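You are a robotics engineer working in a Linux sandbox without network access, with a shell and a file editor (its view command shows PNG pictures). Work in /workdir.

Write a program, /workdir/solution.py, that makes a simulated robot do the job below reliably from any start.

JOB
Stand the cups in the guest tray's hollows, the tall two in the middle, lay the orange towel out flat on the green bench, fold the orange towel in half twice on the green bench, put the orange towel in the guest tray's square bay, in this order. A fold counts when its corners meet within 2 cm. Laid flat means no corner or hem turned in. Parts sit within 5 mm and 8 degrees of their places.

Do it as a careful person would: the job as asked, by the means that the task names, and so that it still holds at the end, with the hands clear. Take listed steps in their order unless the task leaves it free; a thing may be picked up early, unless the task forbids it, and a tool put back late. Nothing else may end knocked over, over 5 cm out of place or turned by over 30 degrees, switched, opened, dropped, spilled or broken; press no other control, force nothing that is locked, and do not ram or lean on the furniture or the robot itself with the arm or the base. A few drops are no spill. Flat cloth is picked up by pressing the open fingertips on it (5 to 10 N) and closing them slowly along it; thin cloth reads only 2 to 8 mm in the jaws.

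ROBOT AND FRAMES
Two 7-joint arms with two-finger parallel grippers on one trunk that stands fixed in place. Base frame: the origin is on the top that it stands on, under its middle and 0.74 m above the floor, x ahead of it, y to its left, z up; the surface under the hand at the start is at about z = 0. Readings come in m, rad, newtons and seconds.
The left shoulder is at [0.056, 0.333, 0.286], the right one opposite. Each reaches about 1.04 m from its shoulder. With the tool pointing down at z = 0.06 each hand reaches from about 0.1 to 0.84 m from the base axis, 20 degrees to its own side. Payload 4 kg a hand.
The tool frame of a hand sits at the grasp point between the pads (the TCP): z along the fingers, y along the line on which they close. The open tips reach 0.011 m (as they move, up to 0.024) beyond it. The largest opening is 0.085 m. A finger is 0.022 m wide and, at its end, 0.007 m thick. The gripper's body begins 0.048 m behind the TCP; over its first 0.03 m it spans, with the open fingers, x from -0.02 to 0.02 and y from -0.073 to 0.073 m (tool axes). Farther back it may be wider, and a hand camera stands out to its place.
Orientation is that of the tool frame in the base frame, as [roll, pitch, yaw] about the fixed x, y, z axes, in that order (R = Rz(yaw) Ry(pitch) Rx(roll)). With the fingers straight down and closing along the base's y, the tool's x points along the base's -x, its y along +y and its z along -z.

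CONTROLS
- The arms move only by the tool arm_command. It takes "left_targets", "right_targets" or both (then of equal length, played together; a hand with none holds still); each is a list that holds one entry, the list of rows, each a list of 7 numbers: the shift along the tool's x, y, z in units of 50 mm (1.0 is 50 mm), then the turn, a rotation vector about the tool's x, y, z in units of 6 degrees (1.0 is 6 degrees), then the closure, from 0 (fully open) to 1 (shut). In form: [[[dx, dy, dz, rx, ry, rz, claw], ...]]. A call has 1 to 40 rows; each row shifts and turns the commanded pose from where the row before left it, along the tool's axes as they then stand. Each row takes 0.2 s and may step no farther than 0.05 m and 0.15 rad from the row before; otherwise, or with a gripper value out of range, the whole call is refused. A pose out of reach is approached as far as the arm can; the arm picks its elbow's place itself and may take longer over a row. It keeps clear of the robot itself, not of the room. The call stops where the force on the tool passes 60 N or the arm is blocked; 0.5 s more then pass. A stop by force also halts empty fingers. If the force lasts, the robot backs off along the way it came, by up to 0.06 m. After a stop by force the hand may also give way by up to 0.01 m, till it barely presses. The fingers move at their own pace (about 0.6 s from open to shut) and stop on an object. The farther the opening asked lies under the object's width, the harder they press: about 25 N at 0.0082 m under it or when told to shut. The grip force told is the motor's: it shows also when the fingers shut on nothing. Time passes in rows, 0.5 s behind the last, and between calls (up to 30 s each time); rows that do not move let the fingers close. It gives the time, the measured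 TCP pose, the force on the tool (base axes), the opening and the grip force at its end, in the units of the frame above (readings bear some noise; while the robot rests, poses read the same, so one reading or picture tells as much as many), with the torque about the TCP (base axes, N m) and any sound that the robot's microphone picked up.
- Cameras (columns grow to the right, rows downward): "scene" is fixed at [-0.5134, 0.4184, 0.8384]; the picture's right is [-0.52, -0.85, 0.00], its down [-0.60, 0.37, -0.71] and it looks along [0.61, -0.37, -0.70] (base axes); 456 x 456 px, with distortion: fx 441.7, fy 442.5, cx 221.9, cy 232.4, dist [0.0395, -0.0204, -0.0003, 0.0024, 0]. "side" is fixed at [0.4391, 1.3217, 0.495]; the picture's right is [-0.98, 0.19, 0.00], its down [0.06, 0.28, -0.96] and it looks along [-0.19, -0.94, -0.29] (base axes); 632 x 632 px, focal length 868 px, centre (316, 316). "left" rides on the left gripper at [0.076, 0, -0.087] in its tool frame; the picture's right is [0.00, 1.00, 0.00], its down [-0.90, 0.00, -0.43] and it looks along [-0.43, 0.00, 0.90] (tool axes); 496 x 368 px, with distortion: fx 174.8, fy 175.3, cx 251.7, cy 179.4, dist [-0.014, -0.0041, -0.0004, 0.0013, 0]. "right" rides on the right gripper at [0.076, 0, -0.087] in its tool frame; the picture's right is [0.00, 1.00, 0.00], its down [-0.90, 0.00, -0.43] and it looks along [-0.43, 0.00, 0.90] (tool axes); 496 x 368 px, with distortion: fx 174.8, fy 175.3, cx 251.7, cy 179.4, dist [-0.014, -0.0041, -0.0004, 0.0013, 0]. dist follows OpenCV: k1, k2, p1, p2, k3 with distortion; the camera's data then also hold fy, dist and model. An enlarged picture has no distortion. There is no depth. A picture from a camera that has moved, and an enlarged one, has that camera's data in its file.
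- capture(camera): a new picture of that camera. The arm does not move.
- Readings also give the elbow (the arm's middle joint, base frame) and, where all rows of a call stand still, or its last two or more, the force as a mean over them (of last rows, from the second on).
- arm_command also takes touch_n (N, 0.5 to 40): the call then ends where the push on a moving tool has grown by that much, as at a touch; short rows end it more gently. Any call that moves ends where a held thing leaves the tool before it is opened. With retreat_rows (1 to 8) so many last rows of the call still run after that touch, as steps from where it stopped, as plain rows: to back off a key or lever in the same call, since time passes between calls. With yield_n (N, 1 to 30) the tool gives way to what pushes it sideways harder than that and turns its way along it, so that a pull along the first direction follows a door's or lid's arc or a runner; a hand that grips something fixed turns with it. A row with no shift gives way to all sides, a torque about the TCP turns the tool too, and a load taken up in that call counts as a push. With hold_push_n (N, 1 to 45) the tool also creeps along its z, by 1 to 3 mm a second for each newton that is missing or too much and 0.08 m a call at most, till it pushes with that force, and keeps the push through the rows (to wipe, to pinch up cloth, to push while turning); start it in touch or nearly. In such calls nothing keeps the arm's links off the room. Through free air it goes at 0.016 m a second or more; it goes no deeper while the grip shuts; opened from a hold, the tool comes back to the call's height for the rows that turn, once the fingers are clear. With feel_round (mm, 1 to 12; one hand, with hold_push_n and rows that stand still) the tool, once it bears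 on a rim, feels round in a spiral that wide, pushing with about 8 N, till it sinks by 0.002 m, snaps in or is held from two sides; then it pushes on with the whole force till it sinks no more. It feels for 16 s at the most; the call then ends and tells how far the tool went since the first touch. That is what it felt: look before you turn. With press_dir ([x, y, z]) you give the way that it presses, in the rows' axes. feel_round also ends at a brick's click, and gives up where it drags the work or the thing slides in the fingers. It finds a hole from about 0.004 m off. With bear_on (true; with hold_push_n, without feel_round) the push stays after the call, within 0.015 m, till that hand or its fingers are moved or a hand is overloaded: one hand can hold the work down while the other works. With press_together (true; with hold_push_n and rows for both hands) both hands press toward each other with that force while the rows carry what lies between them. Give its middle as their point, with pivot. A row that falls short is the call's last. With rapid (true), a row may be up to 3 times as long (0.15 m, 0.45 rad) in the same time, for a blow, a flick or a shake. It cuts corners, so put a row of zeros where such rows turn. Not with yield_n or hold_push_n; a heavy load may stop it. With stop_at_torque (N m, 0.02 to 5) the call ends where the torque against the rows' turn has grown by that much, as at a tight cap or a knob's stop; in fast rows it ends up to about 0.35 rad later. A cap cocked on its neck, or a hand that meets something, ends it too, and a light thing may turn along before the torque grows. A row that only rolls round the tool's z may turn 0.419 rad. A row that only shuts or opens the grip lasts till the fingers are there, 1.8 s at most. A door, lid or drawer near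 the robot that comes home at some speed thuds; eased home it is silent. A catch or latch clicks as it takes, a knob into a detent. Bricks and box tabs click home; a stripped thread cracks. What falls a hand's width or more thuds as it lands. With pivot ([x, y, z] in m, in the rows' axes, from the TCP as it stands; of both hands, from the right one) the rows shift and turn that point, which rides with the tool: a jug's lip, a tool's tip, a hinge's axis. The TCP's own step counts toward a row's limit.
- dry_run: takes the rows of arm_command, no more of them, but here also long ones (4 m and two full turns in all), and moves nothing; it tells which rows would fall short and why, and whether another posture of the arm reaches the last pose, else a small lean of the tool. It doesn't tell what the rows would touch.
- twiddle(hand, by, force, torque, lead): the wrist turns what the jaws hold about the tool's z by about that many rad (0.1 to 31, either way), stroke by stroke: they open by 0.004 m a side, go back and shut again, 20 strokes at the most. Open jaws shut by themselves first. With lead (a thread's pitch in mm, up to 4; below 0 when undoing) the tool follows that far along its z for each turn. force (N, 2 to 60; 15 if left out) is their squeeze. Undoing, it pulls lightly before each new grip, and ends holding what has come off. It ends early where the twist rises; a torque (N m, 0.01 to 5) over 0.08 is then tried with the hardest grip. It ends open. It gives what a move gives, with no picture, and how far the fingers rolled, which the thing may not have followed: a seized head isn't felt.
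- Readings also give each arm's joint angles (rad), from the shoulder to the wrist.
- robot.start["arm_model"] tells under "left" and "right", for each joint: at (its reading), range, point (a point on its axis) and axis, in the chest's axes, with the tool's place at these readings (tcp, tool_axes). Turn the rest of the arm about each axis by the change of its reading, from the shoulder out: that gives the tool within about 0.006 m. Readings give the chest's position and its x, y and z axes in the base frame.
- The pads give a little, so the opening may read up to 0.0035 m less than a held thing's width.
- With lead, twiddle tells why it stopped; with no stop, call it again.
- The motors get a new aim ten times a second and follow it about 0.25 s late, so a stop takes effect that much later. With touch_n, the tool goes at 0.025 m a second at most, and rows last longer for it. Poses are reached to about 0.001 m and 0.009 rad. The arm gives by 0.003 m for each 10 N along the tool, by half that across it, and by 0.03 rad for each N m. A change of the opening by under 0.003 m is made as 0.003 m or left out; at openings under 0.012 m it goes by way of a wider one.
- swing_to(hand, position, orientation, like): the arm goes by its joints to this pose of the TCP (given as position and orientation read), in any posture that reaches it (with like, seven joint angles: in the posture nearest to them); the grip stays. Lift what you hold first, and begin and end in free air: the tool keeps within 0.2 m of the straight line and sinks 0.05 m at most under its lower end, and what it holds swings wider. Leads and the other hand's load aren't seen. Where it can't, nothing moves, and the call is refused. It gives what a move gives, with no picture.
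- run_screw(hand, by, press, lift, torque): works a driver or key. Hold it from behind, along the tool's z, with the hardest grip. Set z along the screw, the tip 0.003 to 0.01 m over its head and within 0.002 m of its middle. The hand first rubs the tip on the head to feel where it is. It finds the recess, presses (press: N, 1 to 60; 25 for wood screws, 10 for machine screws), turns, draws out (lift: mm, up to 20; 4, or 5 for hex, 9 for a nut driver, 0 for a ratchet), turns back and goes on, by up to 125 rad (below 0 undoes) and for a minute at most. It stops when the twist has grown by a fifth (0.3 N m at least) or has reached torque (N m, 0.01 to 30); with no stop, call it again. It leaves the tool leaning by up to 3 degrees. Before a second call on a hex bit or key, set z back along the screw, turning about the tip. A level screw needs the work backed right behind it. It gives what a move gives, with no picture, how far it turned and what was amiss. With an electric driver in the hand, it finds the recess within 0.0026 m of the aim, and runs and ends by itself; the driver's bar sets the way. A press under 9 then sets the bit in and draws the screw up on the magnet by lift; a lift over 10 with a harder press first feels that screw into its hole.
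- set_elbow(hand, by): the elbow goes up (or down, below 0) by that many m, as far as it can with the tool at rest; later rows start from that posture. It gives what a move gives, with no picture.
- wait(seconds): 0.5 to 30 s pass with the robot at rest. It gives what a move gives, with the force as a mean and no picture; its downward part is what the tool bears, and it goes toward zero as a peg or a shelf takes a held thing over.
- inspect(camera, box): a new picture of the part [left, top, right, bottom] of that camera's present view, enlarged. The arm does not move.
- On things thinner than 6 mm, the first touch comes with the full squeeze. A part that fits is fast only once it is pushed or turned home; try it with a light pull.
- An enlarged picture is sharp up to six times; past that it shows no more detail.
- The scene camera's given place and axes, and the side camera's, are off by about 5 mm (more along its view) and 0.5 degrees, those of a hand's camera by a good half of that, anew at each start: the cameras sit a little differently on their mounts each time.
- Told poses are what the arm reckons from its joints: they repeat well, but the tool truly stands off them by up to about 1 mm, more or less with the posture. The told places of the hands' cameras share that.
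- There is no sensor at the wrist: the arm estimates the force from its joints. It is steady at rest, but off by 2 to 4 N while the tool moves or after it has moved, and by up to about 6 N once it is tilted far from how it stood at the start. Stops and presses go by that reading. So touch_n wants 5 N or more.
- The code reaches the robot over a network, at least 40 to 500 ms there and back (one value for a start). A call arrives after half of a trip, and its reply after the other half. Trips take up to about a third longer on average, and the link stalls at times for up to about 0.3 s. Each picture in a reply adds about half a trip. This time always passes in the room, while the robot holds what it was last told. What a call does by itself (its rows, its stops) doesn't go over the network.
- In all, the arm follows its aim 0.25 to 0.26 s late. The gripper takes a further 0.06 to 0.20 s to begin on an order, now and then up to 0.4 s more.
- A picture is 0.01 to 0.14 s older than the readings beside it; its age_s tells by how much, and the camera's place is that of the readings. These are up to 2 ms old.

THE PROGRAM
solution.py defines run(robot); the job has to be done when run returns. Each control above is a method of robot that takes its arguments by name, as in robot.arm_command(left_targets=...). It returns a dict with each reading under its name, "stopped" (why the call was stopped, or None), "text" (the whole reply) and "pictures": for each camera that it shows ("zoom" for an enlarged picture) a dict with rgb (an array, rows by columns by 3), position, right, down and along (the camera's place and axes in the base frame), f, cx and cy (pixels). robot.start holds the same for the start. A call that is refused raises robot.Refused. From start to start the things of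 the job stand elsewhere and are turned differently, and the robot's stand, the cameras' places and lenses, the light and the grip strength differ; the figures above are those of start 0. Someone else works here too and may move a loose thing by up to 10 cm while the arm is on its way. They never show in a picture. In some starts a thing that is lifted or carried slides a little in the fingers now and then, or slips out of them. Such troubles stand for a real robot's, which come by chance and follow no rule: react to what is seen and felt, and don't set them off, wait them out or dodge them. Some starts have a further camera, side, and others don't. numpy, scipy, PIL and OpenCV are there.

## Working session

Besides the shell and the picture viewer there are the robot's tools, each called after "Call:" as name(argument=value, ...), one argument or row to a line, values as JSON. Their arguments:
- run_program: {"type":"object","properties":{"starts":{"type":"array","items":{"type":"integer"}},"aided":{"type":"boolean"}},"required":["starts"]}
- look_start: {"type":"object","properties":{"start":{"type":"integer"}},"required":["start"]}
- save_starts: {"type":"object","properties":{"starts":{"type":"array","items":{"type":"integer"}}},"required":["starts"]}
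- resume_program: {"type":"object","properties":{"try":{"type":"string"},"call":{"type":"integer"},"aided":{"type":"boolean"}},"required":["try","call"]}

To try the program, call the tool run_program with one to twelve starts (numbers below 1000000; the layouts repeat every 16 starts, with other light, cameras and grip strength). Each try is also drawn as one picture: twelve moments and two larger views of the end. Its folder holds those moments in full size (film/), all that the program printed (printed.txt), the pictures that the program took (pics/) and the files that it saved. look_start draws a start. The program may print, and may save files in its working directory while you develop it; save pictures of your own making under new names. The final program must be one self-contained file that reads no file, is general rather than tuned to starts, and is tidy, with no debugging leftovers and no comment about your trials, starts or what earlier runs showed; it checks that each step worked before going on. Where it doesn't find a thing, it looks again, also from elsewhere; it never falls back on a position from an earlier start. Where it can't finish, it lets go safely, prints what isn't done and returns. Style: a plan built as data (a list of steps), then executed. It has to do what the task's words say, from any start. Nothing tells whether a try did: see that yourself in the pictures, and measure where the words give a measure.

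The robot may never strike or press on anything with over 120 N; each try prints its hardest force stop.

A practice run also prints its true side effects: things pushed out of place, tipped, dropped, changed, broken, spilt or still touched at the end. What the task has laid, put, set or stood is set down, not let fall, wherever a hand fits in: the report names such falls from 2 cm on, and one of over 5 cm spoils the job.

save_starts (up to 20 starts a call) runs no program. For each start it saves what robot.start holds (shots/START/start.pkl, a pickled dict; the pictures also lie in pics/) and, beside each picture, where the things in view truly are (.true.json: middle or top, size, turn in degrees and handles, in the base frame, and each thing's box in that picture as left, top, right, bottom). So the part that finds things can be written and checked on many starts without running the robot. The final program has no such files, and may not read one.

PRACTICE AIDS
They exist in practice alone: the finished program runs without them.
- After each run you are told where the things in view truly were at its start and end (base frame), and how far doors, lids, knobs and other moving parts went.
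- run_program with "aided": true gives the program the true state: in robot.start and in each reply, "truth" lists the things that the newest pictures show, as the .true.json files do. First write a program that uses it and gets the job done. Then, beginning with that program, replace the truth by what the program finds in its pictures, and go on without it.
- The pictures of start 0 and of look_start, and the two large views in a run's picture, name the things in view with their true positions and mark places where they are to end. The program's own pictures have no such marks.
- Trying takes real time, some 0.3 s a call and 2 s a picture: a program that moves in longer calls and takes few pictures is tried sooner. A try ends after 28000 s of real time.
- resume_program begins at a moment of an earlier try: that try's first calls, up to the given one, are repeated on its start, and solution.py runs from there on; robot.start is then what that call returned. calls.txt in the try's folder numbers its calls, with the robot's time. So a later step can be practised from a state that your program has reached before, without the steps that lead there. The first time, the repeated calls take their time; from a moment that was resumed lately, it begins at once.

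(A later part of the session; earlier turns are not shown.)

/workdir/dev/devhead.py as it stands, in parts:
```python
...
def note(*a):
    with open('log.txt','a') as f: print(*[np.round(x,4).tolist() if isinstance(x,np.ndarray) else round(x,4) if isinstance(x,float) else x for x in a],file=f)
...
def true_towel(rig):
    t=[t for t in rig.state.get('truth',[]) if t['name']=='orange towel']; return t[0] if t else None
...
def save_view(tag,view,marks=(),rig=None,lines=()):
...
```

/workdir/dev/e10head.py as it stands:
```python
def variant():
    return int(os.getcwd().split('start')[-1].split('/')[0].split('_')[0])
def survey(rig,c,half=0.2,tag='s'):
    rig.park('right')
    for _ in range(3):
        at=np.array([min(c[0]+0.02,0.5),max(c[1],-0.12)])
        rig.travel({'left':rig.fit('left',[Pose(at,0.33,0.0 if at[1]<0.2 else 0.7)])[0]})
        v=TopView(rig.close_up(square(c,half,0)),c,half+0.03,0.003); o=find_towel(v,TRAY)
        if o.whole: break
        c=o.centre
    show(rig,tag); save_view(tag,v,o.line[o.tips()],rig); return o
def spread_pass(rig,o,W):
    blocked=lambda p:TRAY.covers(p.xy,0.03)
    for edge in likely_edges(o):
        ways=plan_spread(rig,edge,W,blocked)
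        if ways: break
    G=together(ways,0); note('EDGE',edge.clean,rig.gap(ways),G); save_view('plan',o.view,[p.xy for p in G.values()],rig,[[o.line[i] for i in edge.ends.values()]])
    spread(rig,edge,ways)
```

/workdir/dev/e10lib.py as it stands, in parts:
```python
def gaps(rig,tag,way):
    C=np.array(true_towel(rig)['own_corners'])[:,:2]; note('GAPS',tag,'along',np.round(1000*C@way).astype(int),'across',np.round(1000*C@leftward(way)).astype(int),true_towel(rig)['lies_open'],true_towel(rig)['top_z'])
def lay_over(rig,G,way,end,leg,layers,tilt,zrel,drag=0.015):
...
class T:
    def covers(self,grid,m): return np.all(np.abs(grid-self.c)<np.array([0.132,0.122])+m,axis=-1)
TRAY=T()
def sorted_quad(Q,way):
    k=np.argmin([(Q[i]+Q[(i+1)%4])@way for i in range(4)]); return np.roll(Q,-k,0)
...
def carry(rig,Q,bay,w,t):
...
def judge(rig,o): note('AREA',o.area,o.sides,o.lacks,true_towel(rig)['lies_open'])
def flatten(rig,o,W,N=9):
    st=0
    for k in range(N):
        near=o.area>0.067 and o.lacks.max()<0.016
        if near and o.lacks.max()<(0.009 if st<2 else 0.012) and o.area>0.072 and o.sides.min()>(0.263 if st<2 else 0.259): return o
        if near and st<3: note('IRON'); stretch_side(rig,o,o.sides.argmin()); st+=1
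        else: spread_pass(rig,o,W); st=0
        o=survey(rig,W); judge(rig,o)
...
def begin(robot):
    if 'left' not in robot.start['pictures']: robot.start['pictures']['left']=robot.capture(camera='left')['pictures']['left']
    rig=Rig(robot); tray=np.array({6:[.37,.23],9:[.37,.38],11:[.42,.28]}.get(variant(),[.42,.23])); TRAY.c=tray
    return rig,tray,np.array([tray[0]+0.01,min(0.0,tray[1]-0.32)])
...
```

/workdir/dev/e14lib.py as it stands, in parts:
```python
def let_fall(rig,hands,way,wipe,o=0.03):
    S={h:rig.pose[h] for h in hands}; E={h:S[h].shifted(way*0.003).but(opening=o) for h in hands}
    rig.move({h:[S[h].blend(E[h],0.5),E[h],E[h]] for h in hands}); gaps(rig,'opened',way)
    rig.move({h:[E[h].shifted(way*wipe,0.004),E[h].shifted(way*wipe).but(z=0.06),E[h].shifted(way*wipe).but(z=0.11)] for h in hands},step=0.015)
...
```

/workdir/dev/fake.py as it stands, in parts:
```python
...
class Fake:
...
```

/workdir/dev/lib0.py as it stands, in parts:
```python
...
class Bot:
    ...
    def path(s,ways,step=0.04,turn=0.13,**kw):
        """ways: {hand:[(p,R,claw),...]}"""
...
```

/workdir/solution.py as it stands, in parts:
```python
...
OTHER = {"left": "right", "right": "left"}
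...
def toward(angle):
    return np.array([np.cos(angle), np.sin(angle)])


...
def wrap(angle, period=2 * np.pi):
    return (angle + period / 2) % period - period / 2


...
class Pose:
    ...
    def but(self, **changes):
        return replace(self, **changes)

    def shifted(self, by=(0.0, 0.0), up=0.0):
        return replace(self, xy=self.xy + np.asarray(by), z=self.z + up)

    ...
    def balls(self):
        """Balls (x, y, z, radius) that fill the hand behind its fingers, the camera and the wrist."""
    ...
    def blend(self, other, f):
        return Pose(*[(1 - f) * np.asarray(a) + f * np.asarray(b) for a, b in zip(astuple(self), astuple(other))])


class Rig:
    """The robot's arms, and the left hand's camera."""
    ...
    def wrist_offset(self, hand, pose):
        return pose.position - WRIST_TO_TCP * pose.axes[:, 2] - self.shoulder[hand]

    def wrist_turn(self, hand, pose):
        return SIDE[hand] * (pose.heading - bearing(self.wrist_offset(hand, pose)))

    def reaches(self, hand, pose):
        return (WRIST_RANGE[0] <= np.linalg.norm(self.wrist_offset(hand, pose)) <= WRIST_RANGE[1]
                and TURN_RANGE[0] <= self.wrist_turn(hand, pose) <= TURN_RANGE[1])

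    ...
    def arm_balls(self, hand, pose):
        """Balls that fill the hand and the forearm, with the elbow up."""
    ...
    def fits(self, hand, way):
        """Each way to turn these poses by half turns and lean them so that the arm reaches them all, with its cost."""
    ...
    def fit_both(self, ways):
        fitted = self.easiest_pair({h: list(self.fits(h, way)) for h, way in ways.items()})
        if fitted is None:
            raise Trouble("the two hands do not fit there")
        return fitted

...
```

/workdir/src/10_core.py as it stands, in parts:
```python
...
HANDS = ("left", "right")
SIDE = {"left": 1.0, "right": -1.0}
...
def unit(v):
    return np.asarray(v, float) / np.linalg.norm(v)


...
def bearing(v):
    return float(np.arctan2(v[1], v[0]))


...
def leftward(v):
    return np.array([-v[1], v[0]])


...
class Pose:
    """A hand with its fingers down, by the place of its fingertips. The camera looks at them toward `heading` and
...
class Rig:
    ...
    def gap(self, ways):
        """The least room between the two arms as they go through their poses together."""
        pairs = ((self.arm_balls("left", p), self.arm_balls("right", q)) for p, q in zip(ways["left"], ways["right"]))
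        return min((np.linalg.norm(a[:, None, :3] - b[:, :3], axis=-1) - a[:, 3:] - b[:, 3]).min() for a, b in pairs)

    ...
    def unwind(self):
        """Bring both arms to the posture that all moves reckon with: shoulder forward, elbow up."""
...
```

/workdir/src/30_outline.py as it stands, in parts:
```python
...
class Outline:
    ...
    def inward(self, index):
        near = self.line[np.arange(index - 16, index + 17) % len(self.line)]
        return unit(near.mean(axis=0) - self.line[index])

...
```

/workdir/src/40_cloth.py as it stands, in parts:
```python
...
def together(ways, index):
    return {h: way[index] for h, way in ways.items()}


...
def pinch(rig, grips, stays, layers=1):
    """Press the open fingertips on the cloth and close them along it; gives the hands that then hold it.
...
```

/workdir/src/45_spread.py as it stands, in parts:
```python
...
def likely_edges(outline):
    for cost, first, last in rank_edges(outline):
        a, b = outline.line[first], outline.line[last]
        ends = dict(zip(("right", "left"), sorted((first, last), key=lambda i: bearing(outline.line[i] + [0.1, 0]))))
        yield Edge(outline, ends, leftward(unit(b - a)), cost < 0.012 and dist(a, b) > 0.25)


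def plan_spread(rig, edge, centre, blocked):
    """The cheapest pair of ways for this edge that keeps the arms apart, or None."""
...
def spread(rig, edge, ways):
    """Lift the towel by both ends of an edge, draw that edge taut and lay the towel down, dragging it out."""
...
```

View /workdir/tmp/m.png

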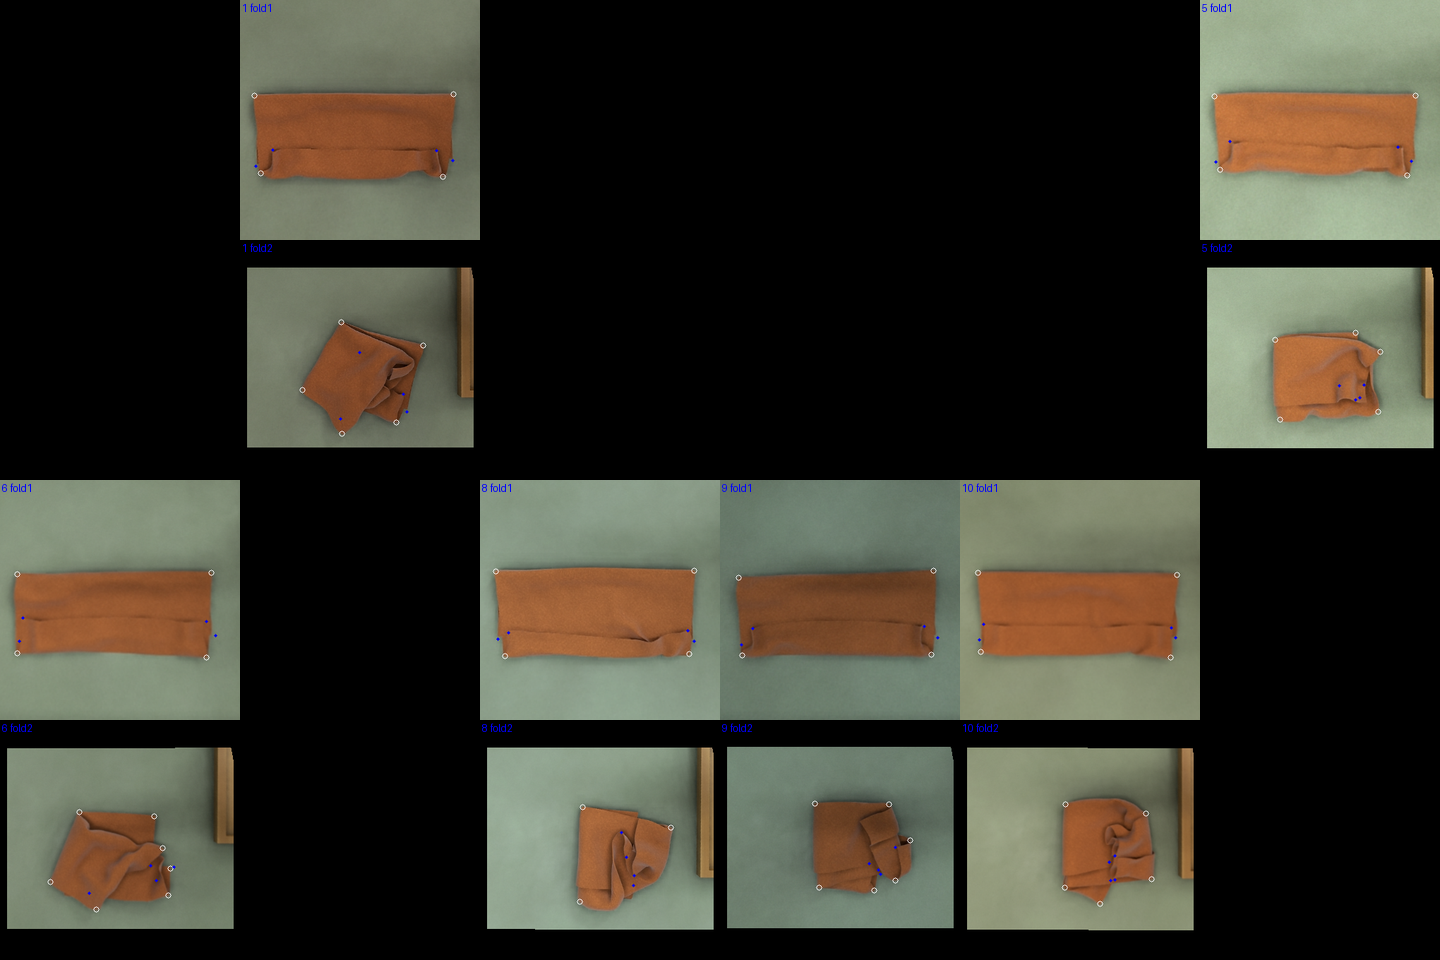

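```bash
cd /workdir && cat > dev/f1.py <<'E'
import sys,re,ast,glob,numpy as np
for run in sys.argv[1:]:
  for d in sorted(glob.glob(f'/workdir/runs/{run}_start*'),key=lambda d:int(d.split('start')[1])):
    L=open(d+'/log.txt').read().split('\n'); C=lambda l:np.array(ast.literal_eval(re.search(r'\[\[.*\]\]',l)[0]))
    i=[k for k,l in enumerate(L) if l.startswith('TOWEL fold1')]
    if not i: continue
    A=C(L[i[0]]); F=C([l for l in L[:i[0]] if l.startswith('TOWEL s ')][-1]); ax=np.argmax(np.ptp(A[:,:2],axis=0)); o=np.argsort(A[:,ax])
    way=-np.sign(1) ; out=d.split('/')[-1]
    for pair in (o[:2],o[2:]):
        lead,trail=sorted(pair,key=lambda k:-F[k,1-ax]); dd=(A[trail]-A[lead])*1e3
        out+=f" | top-bottom along {dd[1-ax]:4.0f} outward {dd[ax]*np.sign(A[lead,ax]-A[:,ax].mean()):4.0f} z {A[lead,2]*1e3:2.0f},{A[trail,2]*1e3:2.0f} flatz {F[lead,2]*1e3:2.0f},{F[trail,2]*1e3:2.0f}"
    print(out)
E
python3 dev/f1.py 017 015; grep -n "GAPS\|HELD\|TOWEL" runs/017_start1/log.txt | tail -22 | cut -c1-170
```

```text
017_start0 | top-bottom along   -9 outward   -0 z  1, 3 flatz  1, 1 | top-bottom along  -10 outward    0 z  5, 6 flatz  1, 1
017_start1 | top-bottom along   -7 outward    2 z  1, 3 flatz  5, 1 | top-bottom along   -9 outward    1 z  1, 4 flatz 17, 1
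017_start2 | top-bottom along  -10 outward   -2 z  8,10 flatz  9, 1 | top-bottom along   -7 outward    1 z  1, 2 flatz 12, 1
017_start3 | top-bottom along   -8 outward   -0 z  1, 2 flatz  1, 1 | top-bottom along  -11 outward    1 z  1, 3 flatz 10, 1
017_start4 | top-bottom along   -8 outward    1 z  1, 2 flatz  8, 1 | top-bottom along   -8 outward    0 z  1, 3 flatz  8, 1
017_start5 | top-bottom along  -11 outward   -2 z  2, 3 flatz  1, 1 | top-bottom along  -13 outward    5 z  1, 1 flatz  8, 1
017_start6 | top-bottom along   -9 outward   -5 z  1, 1 flatz  3, 1 | top-bottom along  -19 outward   16 z  1, 1 flatz  9, 1
017_start7 | top-bottom along   -8 outward   -8 z  1, 3 flatz  7, 1 | top-bottom along   -8 outward   21 z  1, 1 flatz 31, 1
017_start8 | top-bottom along   -8 outward   -5 z  1, 2 flatz  1, 1 | top-bottom along  -10 outward    2 z  1, 2 flatz  1, 1
017_start9 | top-bottom along  -11 outward   -4 z  3, 3 flatz 14, 1 | top-bottom along   -7 outward    5 z  1, 2 flatz  1, 1
017_start10 | top-bottom along   -8 outward   -4 z  2, 2 flatz  6, 1 | top-bottom along   -5 outward    1 z  3, 6 flatz  5, 3
017_start11 | top-bottom along  -10 outward   -8 z  1, 2 flatz  2, 1 | top-bottom along  -46 outward   31 z  1, 1 flatz  1, 1
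015_start1 | top-bottom along   -8 outward   -6 z  1, 2 flatz  1, 1 | top-bottom along  -15 outward   16 z  1,11 flatz 11, 6
015_start2 | top-bottom along   -8 outward   -4 z  1, 2 flatz  1, 1 | top-bottom along   -9 outward    1 z  1,14 flatz  7,11
015_start3 | top-bottom along   -9 outward   -4 z  1, 2 flatz  1, 1 | top-bottom along   -4 outward    6 z  1, 1 flatz  8, 1
015_start4 | top-bottom along   -7 outward   -3 z  1, 2 flatz  1, 1 | top-bottom along   -6 outward    3 z  5,11 flatz  2, 7
015_start5 | top-bottom along   -8 outward   -3 z  1, 2 flatz  1, 1 | top-bottom along  -18 outward   15 z  1, 1 flatz 13, 1
015_start6 | top-bottom along   -7 outward   -4 z  1, 2 flatz  1, 1 | top-bottom along   -6 outward    1 z  1, 2 flatz  4, 2
015_start7 | top-bottom along  -10 outward   -5 z  2, 1 flatz  1, 1 | top-bottom along   -7 outward    3 z  1, 8 flatz  1, 7
015_start8 | top-bottom along   -5 outward   -7 z  1, 2 flatz  1, 1 | top-bottom along   -6 outward    4 z  1, 9 flatz  1, 7
015_start9 | top-bottom along   -7 outward   -4 z  1, 2 flatz  1, 1 | top-bottom along   -3 outward    0 z  2,10 flatz  1,10
015_start10 | top-bottom along   -8 outward   -3 z  1, 2 flatz  2, 1 | top-bottom along   -5 outward    2 z  1, 5 flatz 20, 6
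015_start11 | top-bottom along   -9 outward   -5 z  1, 2 flatz  1, 1 | top-bottom along    2 outward    5 z  1, 8 flatz  3,10
37:TOWEL s [[0.299, 0.045, 0.001], [0.298, -0.225, 0.001], [0.571, -0.224, 0.005], [0.562, 0.042, 0.017]] 0.99 0.017
45:HELD [0.0022, 0.0022]
46:TOWEL pinched [[0.315, 0.048, 0.001], [0.311, -0.225, 0.001], [0.55, -0.225, 0.004], [0.542, 0.041, 0.017]] 0.87 0.037
48:GAPS hang along [271, 270, 285, 303] across [51, -221, -222, 42] 0.15 0.143
50:GAPS laid along [372, 370, 376, 381] across [50, -224, -222, 49] 0.5 0.025
52:GAPS opened along [372, 369, 376, 381] across [50, -224, -222, 49] 0.52 0.015
56:TOWEL fold1 [[0.372, 0.049, 0.004], [0.368, -0.225, 0.003], [0.375, -0.223, 0.001], [0.381, 0.048, 0.001]] 0.52 0.015
57:GAPS 1 along [372, 369, 376, 381] across [50, -224, -222, 49] 0.52 0.015
61:HELD [0.0033]
62:TOWEL pinched [[0.37, 0.018, 0.005], [0.374, -0.196, 0.002], [0.38, -0.201, 0.001], [0.379, 0.017, 0.001]] 0.39 0.054
64:GAPS hang along [-210, -244, -217, -210] across [-383, -398, -396, -393] 0.1 0.137
66:GAPS laid along [-112, -122, -132, -122] across [-382, -387, -392, -396] 0.24 0.048
68:GAPS opened along [-112, -123, -132, -122] across [-382, -386, -392, -396] 0.26 0.034
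71:TOWEL fold2 [[0.378, -0.127, 0.001], [0.382, -0.138, 0.004], [0.388, -0.147, 0.001], [0.391, -0.137, 0.001]] 0.27 0.027
72:GAPS 2 along [-112, -123, -132, -122] across [-383, -387, -393, -396] 0.27 0.027
77:HELD [0.0044]
78:TOWEL pinched [[0.379, -0.126, 0.001], [0.383, -0.136, 0.004], [0.39, -0.147, 0.001], [0.393, -0.136, 0.001]] 0.24 0.049
79:GAPS pinched along [-126, -136, -147, -136] across [-379, -383, -390, -393] 0.24 0.049
81:GAPS hang along [3, -7, -18, -7] across [-386, -388, -396, -399] 0.22 0.078
83:GAPS laid along [165, 171, 158, 162] across [-395, -390, -400, -402] 0.24 0.048
85:GAPS opened along [164, 171, 157, 162] across [-395, -390, -400, -402] 0.26 0.034
87:GAPS bay along [164, 171, 157, 162] across [-395, -390, -400, -402] 0.26 0.034
```

```bash
cd /workdir && for k in 11 6 7; do echo == $k; grep -n "GAPS\|HELD\|TOWEL" runs/017_start$k/log.txt | grep -B6 -A1 "TOWEL fold1" | cut -c1-170; done; python3 - <<'E'
from PIL import Image,ImageDraw
import glob
W=Image.new('RGB',(4*340,3*340))
for k in range(12):
    fs=sorted(glob.glob(f'/workdir/runs/017_start{k}/v*_s.png')); im=Image.open(fs[-1]).convert('RGB'); w,h=im.size; im=im.crop((w//2-170,h//2-170,w//2+170,h//2+170)); ImageDraw.Draw(im).text((2,2),str(k),fill=(0,0,255)); W.paste(im,(340*(k%4),340*(k//4)))
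W.save('/workdir/tmp/m.png')
E
```

```text
== 11
36:TOWEL s [[0.299, 0.095, 0.001], [0.298, -0.175, 0.001], [0.569, -0.186, 0.002], [0.569, 0.09, 0.001]] 0.99 0.011
44:HELD [0.0023, 0.0023]
45:TOWEL pinched [[0.314, 0.096, 0.001], [0.314, -0.177, 0.001], [0.551, -0.185, 0.001], [0.549, 0.091, 0.001]] 0.87 0.037
47:GAPS hang along [272, 275, 300, 295] across [101, -169, -175, 96] 0.13 0.144
49:GAPS laid along [371, 372, 382, 417] across [97, -173, -180, 67] 0.49 0.025
51:GAPS opened along [371, 373, 383, 417] across [97, -173, -181, 67] 0.51 0.016
55:TOWEL fold1 [[0.371, 0.096, 0.001], [0.372, -0.174, 0.002], [0.382, -0.182, 0.001], [0.417, 0.065, 0.001]] 0.51 0.015
56:GAPS 1 along [371, 373, 383, 417] across [97, -173, -181, 67] 0.51 0.015
== 6
55:TOWEL s [[0.237, 0.044, 0.001], [0.24, -0.227, 0.001], [0.51, -0.232, 0.003], [0.503, 0.031, 0.009]] 0.98 0.009
63:HELD [0.0024, 0.0024]
64:TOWEL pinched [[0.253, 0.045, 0.001], [0.255, -0.229, 0.001], [0.492, -0.232, 0.003], [0.48, 0.034, 0.009]] 0.86 0.037
66:GAPS hang along [239, 231, 248, 258] across [43, -224, -229, 32] 0.1 0.144
68:GAPS laid along [325, 322, 330, 343] across [46, -228, -232, 29] 0.49 0.025
70:GAPS opened along [325, 321, 330, 343] across [46, -227, -232, 29] 0.51 0.016
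74:TOWEL fold1 [[0.324, 0.05, 0.001], [0.324, -0.223, 0.001], [0.333, -0.228, 0.001], [0.343, 0.034, 0.001]] 0.51 0.015
75:GAPS 1 along [325, 321, 330, 343] across [46, -227, -232, 29] 0.51 0.015
== 7
62:TOWEL s [[0.295, 0.045, 0.001], [0.296, -0.227, 0.001], [0.566, -0.23, 0.007], [0.552, 0.025, 0.031]] 0.96 0.031
70:HELD [0.002, 0.0024]
71:TOWEL pinched [[0.309, 0.045, 0.001], [0.311, -0.226, 0.001], [0.548, -0.226, 0.007], [0.533, 0.026, 0.031]] 0.83 0.037
73:GAPS hang along [289, 286, 305, 303] across [55, -215, -220, 40] 0.12 0.144
75:GAPS laid along [378, 371, 379, 385] across [54, -219, -227, 32] 0.47 0.023
77:GAPS opened along [378, 371, 379, 386] across [54, -219, -227, 33] 0.5 0.014
81:TOWEL fold1 [[0.378, 0.055, 0.001], [0.372, -0.218, 0.003], [0.38, -0.226, 0.001], [0.386, 0.034, 0.001]] 0.5 0.014
82:GAPS 1 along [378, 371, 379, 386] across [54, -219, -227, 33] 0.5 0.014
```

View /workdir/tmp/m.png

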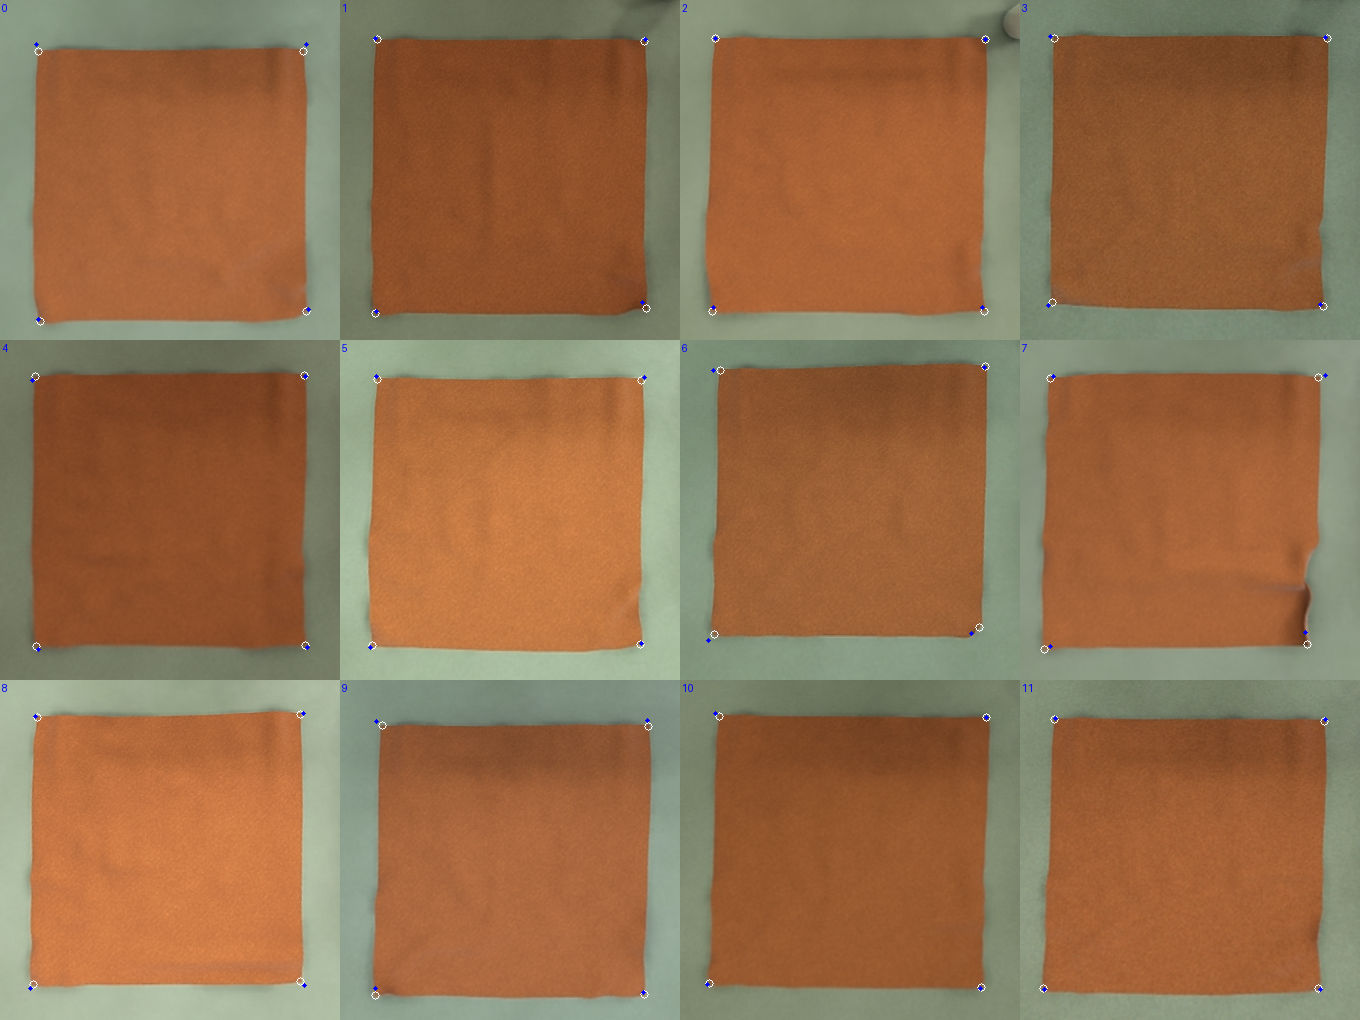

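```bash
cd /workdir && cat > dev/e15lib.py <<'E'
LAST={}
def spread_pass(rig,o,W,other=False):
    blocked=lambda p:TRAY.covers(p.xy,0.03)
    for edge in likely_edges(o):
        if other and edge.inward[0]*LAST['way']<0.7: continue
        ways=plan_spread(rig,edge,W,blocked)
        if ways: break
    G=together(ways,0); note('EDGE',edge.clean,rig.gap(ways),G); save_view('plan',o.view,[p.xy for p in G.values()],rig,[[o.line[i] for i in edge.ends.values()]])
    LAST['way']=np.sign(ways['left'][-1].xy[0]-ways['left'][-2].xy[0]); note('ONWARD',LAST['way'])
    spread(rig,edge,ways)
def fold1(rig,Q,W,shift):
    a,b,c,d=sorted_quad(Q,Y); m={'right':(a+b)/2,'left':(c+d)/2}; e=unit(m['left']-m['right']); way=-leftward(e)*LAST['way']
    G={h:Pose(m[h]-SIDE[h]*e*0.02-way*shift,0.0,bearing(-SIDE[h]*e),0.036) for h in HANDS}
    lay_over(rig,G,way,W+way*0.065,1,0.012,0.035); o=survey(rig,W,0.18,'fold1'); gaps(rig,'1',way); return o
def fold2(rig,Q,W,w2,wipe=0.035,inset=0.018,shift=0.0):
    a,b,c,d=sorted_quad(Q,X); m={'right':(a+b)/2,'left':(c+d)/2}; e=unit(m['left']-m['right']); way=leftward(e)
    G={h:Pose(m[h]-SIDE[h]*e*inset-way*shift,0.0,bearing(-SIDE[h]*e),w2,-0.07) for h in HANDS}
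    lay_over(rig,G,way,W+way*0.06+[0.02,0],2,0.014,wipe); o=survey(rig,W,0.14,'fold2'); gaps(rig,'2',way); return o
E
cat > dev/e15.py <<'E'
def main(robot):
    rig,tray,W=begin(robot); K=variant(); rig.unwind()
    o=flatten(rig,survey(rig,np.array(true_towel(rig)['centre'][:2]),0.16),W)
    w2=[0.036,0.05,0.07][K%3]; third=(K//3)%2; shift=[0,0.004][(K//6)%2]; note('VAR',K,w2,third,shift)
    if third:
        spread_pass(rig,o,W,True); o=survey(rig,W); judge(rig,o); o=flatten(rig,o,W)
    Q=o.quad; C=np.array(true_towel(rig)['own_corners'])[:,:2]; off=C.mean(0)-Q.mean(0); note('OFF',off)
    o=fold1(rig,Q+off,W,shift); o=fold2(rig,o.quad+off,W,w2); note('QUAD',o.quad); carry(rig,o.quad+off,tray+[0.032,0],0.035)
E
cat dev/fk2.py dev/fake.py; dev/mk.sh src/30_outline.py src/40_cloth.py src/45_spread.py dev/e10head.py dev/e10lib.py dev/e14lib.py dev/e15lib.py dev/e15.py
```

```text
import sys,os; sys.path[:0]=['/workdir','/workdir/dev']
import solution,fake,glob,pickle
os.makedirs('/workdir/tmp/fk_start5',exist_ok=True); os.chdir('/workdir/tmp/fk_start5'); open('log.txt','w')
R='/workdir/runs/'
v=[R+'012_start5/v01_s.pkl',R+'012_start5/v03_s.pkl']+sorted(glob.glob(R+'013_start5/v*_s.pkl'))[:3]+[glob.glob(R+f'011_start5/v*{t}.pkl')[0] for t in('fold1','fold2','bay')]
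r=fake.Fake(5,v); r.start['truth']=r.st['truth']=[pickle.load(open(v[0],'rb'))['truth']]
solution.run(r); os.system("grep -v '^  t\\|^TOWEL\\|^GAPS\\|^HELD\\|^EDGE\\|^AREA\\|^IRON' log.txt | cut -c1-200")
"""A kinematics-free stand-in for the robot, to catch plain bugs before a run."""
import pickle,numpy as np,sys,os,json
from scipy.spatial.transform import Rotation as R
class Refused(Exception): pass
class Fake:
    Refused=Refused
    def __init__(s,k,views=()):
        s.start=pickle.load(open(f'/workdir/shots/{k}/start.pkl','rb')); s.st={k:v for k,v in s.start.items() if k!='pictures'}; s.views=list(views); s.t=0
    def reply(s,**k): return {**s.st,'stopped':None,'text':'','t':round(s.t,1),'pictures':{},**k}
    def arm_command(s,left_targets=None,right_targets=None,**o):
        if left_targets and right_targets: assert len(left_targets[0])==len(right_targets[0])
        for h,T in(('left',left_targets),('right',right_targets)):
            if not T: continue
            assert 1<=len(T[0])<=40
            p=np.array(s.st[h+'_position']); A=R.from_euler('xyz',s.st[h+'_orientation'])
            for n,r in enumerate(T[0]):
                if o.get('touch_n') and n>4: break
                assert np.linalg.norm(r[:3])<=1.0 and np.linalg.norm(r[3:6])*np.radians(6)<=0.15,(r,)
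                p=p+A.apply(np.array(r[:3])*0.05); y0=A.as_euler('ZYX')[0]; A=A*R.from_rotvec(np.radians(6)*np.array(r[3:6]))
            s.st[h+'_position']=p.tolist(); s.st[h+'_orientation']=A.as_euler('xyz').tolist(); s.st[h+'_width']=max(0.085*(1-r[6]),0.009); q=list(s.st[h+'_joint angles']); q[4]=0
            sd=1 if h=='left' else -1; hd=np.arctan2(*(-A.as_matrix()[1::-1,0])); q[6]=np.pi-(sd*(hd-np.arctan2(p[1]-0.33*sd,p[0]-0.06)))%(2*np.pi); s.st[h+'_joint angles']=q
        s.t+=0.2*len((left_targets or right_targets)[0])+0.5
        return s.reply(stopped='touch' if o.get('touch_n') else None)
    def set_elbow(s,**k): return s.reply()
    def wait(s,**k): return s.reply()
    def swing_to(s,hand,position,orientation,like): s.st[hand+'_position']=position; s.st[hand+'_orientation']=orientation; s.st[hand+'_joint angles']=like; return s.reply()
    def capture(s,camera): return s.reply(pictures={camera:s.start['pictures'][camera]})
    def inspect(s,camera,box):
        d=pickle.load(open(s.views.pop(0),'rb'))
        if d.get('truth'): s.st['truth']=[d['truth']]
        return s.reply(pictures={'zoom':d})
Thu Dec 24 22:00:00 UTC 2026
```

```bash
cd /workdir && cat > dev/fk3.py <<'E'
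import sys,os; sys.path[:0]=['/workdir','/workdir/dev']
import solution as S,fake,numpy as np
os.makedirs('/workdir/tmp/fk_start5',exist_ok=True); os.chdir('/workdir/tmp/fk_start5'); open('log.txt','w')
rig=S.Rig(fake.Fake(5)); W=np.array([0.43,-0.09])
def lay(rig,G,way,end,layers,zrel,wipe):
    mid=np.mean([g.xy for g in G.values()],axis=0); ways={}
    for h,g in G.items():
        top=0.137-g.opening/2; e=g.but(xy=g.xy-mid+end,opening=0.0)
        ways[h]=[g,g.but(z=0.08,opening=0.0).blend(e.shifted(-way*0.2).but(z=0.08),0.3)]+[e.shifted(-way*s).but(z=z) for s,z in ((0.2,top+0.012),(0.17,top-0.004),(0.12,top-0.018),(0.06,0.45*top),(0.02,zrel+0.008),(0,zrel))]
    print('raw gap',rig.gap(ways),way)
    try:
        w=rig.fit_both(ways); print(rig.gap(w),{h:(round(v[0].heading,2),[round(p.lean,2) for p in v]) for h,v in w.items()})
    except S.Trouble as t: print(t)
S.lay_over=lay; S.survey=lambda *a:None; S.gaps=lambda *a:None
for W in ([0.43,-0.09],[0.38,-0.09],[0.38,0.0]):
  W=np.array(W)
  for w in(0.036,0.07):
    S.fold2(rig,W+np.array([[-.07,-.137],[.07,-.137],[.07,.137],[-.07,.137]]),W,w)
  for S.LAST['way'] in (1,-1): S.fold1(rig,W+np.array([[-.137,-.137],[.137,-.137],[.137,.137],[-.137,.137]]),W,0)
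E
python3 dev/fk3.py
```

```text
raw gap -0.0015622337731632865 [-0.  1.]
the two hands do not fit there
raw gap -0.0006641076040192276 [-0.  1.]
the two hands do not fit there
raw gap 0.11400000000000005 [ 1. -0.]
0.01200000000000001 {'left': (1.57, [np.float64(0.0), np.float64(0.0), np.float64(0.0), np.float64(0.0), np.float64(0.0), np.float64(0.0), np.float64(0.0), np.float64(0.0)]), 'right': (-1.57, [np.float64(0.0), np.float64(0.0), np.float64(0.0), np.float64(0.0), np.float64(0.0), np.float64(0.0), np.float64(0.0), np.float64(0.0)])}
raw gap 0.11400000000000005 [-1.  0.]
0.01200000000000001 {'left': (1.57, [np.float64(0.0), np.float64(0.0), np.float64(0.0), np.float64(0.0), np.float64(0.0), np.float64(0.0), np.float64(0.0), np.float64(0.0)]), 'right': (-1.57, [np.float64(0.0), np.float64(0.0), np.float64(0.0), np.float64(0.0), np.float64(0.0), np.float64(0.0), np.float64(0.0), np.float64(0.0)])}
raw gap 0.0034662286207001597 [-0.  1.]
the two hands do not fit there
raw gap 0.0026022109293902113 [-0.  1.]
the two hands do not fit there
raw gap 0.11400000000000005 [ 1. -0.]
0.01200000000000001 {'left': (1.57, [np.float64(0.0), np.float64(0.0), np.float64(0.0), np.float64(0.0), np.float64(0.0), np.float64(0.0), np.float64(0.0), np.float64(0.0)]), 'right': (-1.57, [np.float64(0.0), np.float64(0.0), np.float64(0.0), np.float64(0.0), np.float64(0.0), np.float64(0.0), np.float64(0.0), np.float64(0.0)])}
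raw gap 0.11400000000000005 [-1.  0.]
0.01200000000000001 {'left': (1.57, [np.float64(0.0), np.float64(0.0), np.float64(0.0), np.float64(0.0), np.float64(0.0), np.float64(0.0), np.float64(0.0), np.float64(0.0)]), 'right': (-1.57, [np.float64(0.0), np.float64(0.0), np.float64(0.0), np.float64(0.0), np.float64(0.0), np.float64(0.0), np.float64(0.0), np.float64(0.0)])}
raw gap 0.0034662286207001597 [-0.  1.]
the two hands do not fit there
raw gap 0.0026022109293902113 [-0.  1.]
the two hands do not fit there
raw gap 0.11399999999999999 [ 1. -0.]
0.011999999999999983 {'left': (1.57, [np.float64(0.0), np.float64(0.0), np.float64(0.0), np.float64(0.0), np.float64(0.0), np.float64(0.0), np.float64(0.0), np.float64(0.0)]), 'right': (-1.57, [np.float64(0.0), np.float64(0.0), np.float64(0.0), np.float64(0.0), np.float64(0.0), np.float64(0.0), np.float64(0.0), np.float64(0.0)])}
raw gap 0.11399999999999999 [-1.  0.]
0.011999999999999983 {'left': (1.57, [np.float64(0.0), np.float64(0.0), np.float64(0.0), np.float64(0.0), np.float64(0.0), np.float64(0.0), np.float64(0.0), np.float64(0.0)]), 'right': (-1.57, [np.float64(0.0), np.float64(0.0), np.float64(0.0), np.float64(0.0), np.float64(0.0), np.float64(0.0), np.float64(0.0), np.float64(0.0)])}
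```

```bash
cd /workdir && cat > dev/fk4.py <<'E'
import sys,os; sys.path[:0]=['/workdir','/workdir/dev']
import solution as S,fake,numpy as np
rig=S.Rig(fake.Fake(5))
for W in ([0.36,-0.09],[0.43,-0.09],[0.5,-0.09],[0.43,0.0]):
 for far in('left','right'):
  for lean in(-0.07,-0.12,-0.16):
   out=[]
   for y,z in((0,0),(-0.14,0.13),(0.06,0.01)):
    near=S.OTHER[far]; P={far:S.Pose(np.array(W)+[0.05,y],z,np.pi*S.SIDE[far],0.05,lean),near:S.Pose(np.array(W)+[-0.05,y],z,0,0.05,lean)}
    a,b=rig.arm_balls('left',P['left']),rig.arm_balls('right',P['right']); D=np.linalg.norm(a[:,None,:3]-b[:,:3],axis=-1)-a[:,3:]-b[:,3]
    out.append((round(D.min(),3),tuple(int(i) for i in np.unravel_index(D.argmin(),D.shape)),[bool(rig.reaches(h,P[h])) for h in S.HANDS],round((P[far].balls[:,0]+P[far].balls[:,3]).max(),2)))
   print(W,far,lean,*[f'{float(o[0])} {o[1]} {"" if all(o[2]) else o[2]} x{o[3]};' for o in out])
E
python3 dev/fk4.py
```

```text
[0.36, -0.09] left -0.07 -0.001 (5, 5)  x0.53; -0.001 (5, 5)  x0.53; -0.001 (5, 5)  x0.53;
[0.36, -0.09] left -0.12 0.013 (5, 5)  x0.53; 0.013 (5, 5)  x0.53; 0.013 (5, 5)  x0.53;
[0.36, -0.09] left -0.16 0.024 (5, 5)  x0.54; 0.024 (5, 5)  x0.54; 0.024 (5, 5)  x0.54;
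[0.36, -0.09] right -0.07 -0.001 (5, 5)  x0.53; -0.008 (9, 11)  x0.53; -0.001 (5, 5)  x0.53;
[0.36, -0.09] right -0.12 0.013 (5, 5)  x0.53; 0.013 (5, 5)  x0.53; 0.013 (5, 5)  x0.53;
[0.36, -0.09] right -0.16 0.024 (5, 5)  x0.54; 0.024 (5, 5)  x0.54; 0.024 (5, 5)  x0.54;
[0.43, -0.09] left -0.07 -0.001 (5, 5)  x0.6; -0.001 (5, 5) [False, True] x0.6; -0.001 (5, 5)  x0.6;
[0.43, -0.09] left -0.12 0.013 (5, 5)  x0.6; 0.013 (5, 5) [False, True] x0.6; 0.013 (5, 5)  x0.6;
[0.43, -0.09] left -0.16 0.024 (5, 5)  x0.61; 0.024 (5, 5) [False, True] x0.61; 0.024 (5, 5)  x0.61;
[0.43, -0.09] right -0.07 -0.001 (5, 5)  x0.6; -0.019 (9, 11)  x0.6; -0.001 (5, 5)  x0.6;
[0.43, -0.09] right -0.12 0.013 (5, 5)  x0.6; -0.0 (9, 12)  x0.6; 0.013 (5, 5)  x0.6;
[0.43, -0.09] right -0.16 0.024 (5, 5)  x0.61; 0.012 (9, 12)  x0.61; 0.024 (5, 5)  x0.61;
[0.5, -0.09] left -0.07 -0.007 (11, 9)  x0.67; -0.001 (5, 5) [False, True] x0.67; -0.007 (11, 9)  x0.67;
[0.5, -0.09] left -0.12 0.013 (5, 5)  x0.67; 0.013 (5, 5) [False, True] x0.67; 0.013 (5, 5)  x0.67;
[0.5, -0.09] left -0.16 0.024 (5, 5)  x0.68; 0.024 (5, 5) [False, True] x0.68; 0.024 (5, 5)  x0.68;
[0.5, -0.09] right -0.07 -0.003 (9, 11)  x0.67; -0.031 (9, 11)  x0.67; -0.006 (9, 11)  x0.67;
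[0.5, -0.09] right -0.12 0.013 (5, 5)  x0.67; -0.02 (9, 12)  x0.67; 0.013 (5, 5)  x0.67;
[0.5, -0.09] right -0.16 0.024 (5, 5)  x0.68; -0.008 (9, 12)  x0.68; 0.024 (5, 5)  x0.68;
[0.43, 0.0] left -0.07 -0.001 (5, 5)  x0.6; -0.003 (11, 9)  x0.6; -0.001 (5, 5)  x0.6;
[0.43, 0.0] left -0.12 0.013 (5, 5)  x0.6; 0.013 (5, 5)  x0.6; 0.013 (5, 5)  x0.6;
[0.43, 0.0] left -0.16 0.024 (5, 5)  x0.61; 0.024 (5, 5)  x0.61; 0.024 (5, 5)  x0.61;
[0.43, 0.0] right -0.07 -0.001 (5, 5)  x0.6; -0.015 (9, 11)  x0.6; -0.001 (5, 5)  x0.6;
[0.43, 0.0] right -0.12 0.013 (5, 5)  x0.6; 0.004 (9, 12)  x0.6; 0.013 (5, 5)  x0.6;
[0.43, 0.0] right -0.16 0.024 (5, 5)  x0.61; 0.017 (9, 12)  x0.61; 0.024 (5, 5)  x0.61;
```

```bash
cd /workdir && cat >> dev/e15lib.py <<'E'
def lay_over(rig,G,way,end,layers,zrel,wipe,tilt=0.0):
    mid=np.mean([g.xy for g in G.values()],axis=0); ways={}
    for h,g in G.items():
        top=0.137-g.opening/2; e=g.but(xy=g.xy-mid+end,opening=0.0); roll=-tilt*np.sign(way@leftward(toward(g.heading)))
        ways[h]=[g,g.but(z=0.08,opening=0.0).blend(e.shifted(-way*0.2).but(z=0.08),0.3)]+[e.shifted(-way*s).but(z=z,roll=roll*s/0.2) for s,z in ((0.2,top+0.012),(0.17,top-0.004),(0.12,top-0.018),(0.06,0.45*top),(0.02,zrel+0.008),(0,zrel))]
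    ways={h:min((p for c,p in rig.fits(h,w) if abs(wrap(p[0].heading-w[0].heading))<1),key=lambda p:abs(rig.wrist_turn(h,p[0])-np.pi)) for h,w in ways.items()}; note('GAP',rig.gap(ways))
    pinch(rig,together(ways,0),{h:np.zeros(2) for h in G},layers)
    rig.move({h:w[1:3] for h,w in ways.items()},step=0.025); gaps(rig,'hang',way)
    rig.move({h:w[3:] for h,w in ways.items()},step=0.02); gaps(rig,'laid',way)
    let_fall(rig,G,way,wipe)
def fold2(rig,Q,W,w2,wipe=0.035,inset=0.018,shift=0.0):
    a,b,c,d=sorted_quad(Q,X); m={'right':(a+b)/2,'left':(c+d)/2}; e=unit(m['left']-m['right']); way=leftward(e)
    G={h:Pose(m[h]-SIDE[h]*e*inset-way*shift,0.0,bearing(-SIDE[h]*e),w2,-0.1) for h in HANDS}
    lay_over(rig,G,way,W+[0.02,0.1],2,0.014,wipe,0.15); o=survey(rig,W+[0.02,0.03],0.14,'fold2'); gaps(rig,'2',way); return o
E
dev/mk.sh src/30_outline.py src/40_cloth.py src/45_spread.py dev/e10head.py dev/e10lib.py dev/e14lib.py dev/e15lib.py dev/e15.py
cat > dev/fk3.py <<'E'
import sys,os; sys.path[:0]=['/workdir','/workdir/dev']
import solution as S,fake,numpy as np
os.makedirs('/workdir/tmp/fk_start5',exist_ok=True); os.chdir('/workdir/tmp/fk_start5'); open('log.txt','w')
rig=S.Rig(fake.Fake(5))
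S.survey=lambda *a:None; S.gaps=lambda *a:None; S.show=lambda *a:None; S.note=lambda *a:print(*a) if a[0]=='GAP' else None
mv=rig.move
def move(ways,**k):
    r=mv(ways,**k)
    if k.get('step')==0.025: print({h:(round(float(p[-1].heading),2),round(float(p[-1].lean),2),round(float(np.linalg.norm(rig.wrist_offset(h,p[-1]))),3)) for h,p in ways.items()})
    return r
rig.move=move
for W in ([0.43,-0.09],[0.38,0.0]):
  W=np.array(W)
  for w in(0.036,0.07):
    S.fold2(rig,W+np.array([[-.07,-.137],[.07,-.137],[.07,.137],[-.07,.137]]),W,w)
  for S.LAST['way'] in (1,-1): S.fold1(rig,W+np.array([[-.137,-.137],[.137,-.137],[.137,.137],[-.137,.137]]),W,0)
E
python3 dev/fk3.py
```

```text
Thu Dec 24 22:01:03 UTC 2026
GAP 0.009172258255701393
{'left': (3.14, -0.1, 0.69), 'right': (0.0, -0.1, 0.399)}
GAP 0.010518332785431378
{'left': (3.14, -0.1, 0.686), 'right': (0.0, -0.1, 0.392)}
GAP 0.11400000000000005
{'left': (4.71, 0.0, 0.423), 'right': (-4.71, 0.0, 0.32)}
GAP 0.11400000000000005
{'left': (4.71, 0.0, 0.615), 'right': (-4.71, 0.0, 0.55)}
GAP 0.01178224428862766
{'left': (3.14, -0.1, 0.596), 'right': (0.0, -0.1, 0.416)}
GAP 0.010666015084409827
{'left': (3.14, -0.1, 0.591), 'right': (0.0, -0.1, 0.41)}
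GAP 0.11399999999999999
{'left': (4.71, 0.0, 0.334), 'right': (-4.71, 0.0, 0.334)}
GAP 0.11399999999999999
{'left': (4.71, 0.0, 0.533), 'right': (-4.71, 0.0, 0.533)}
```

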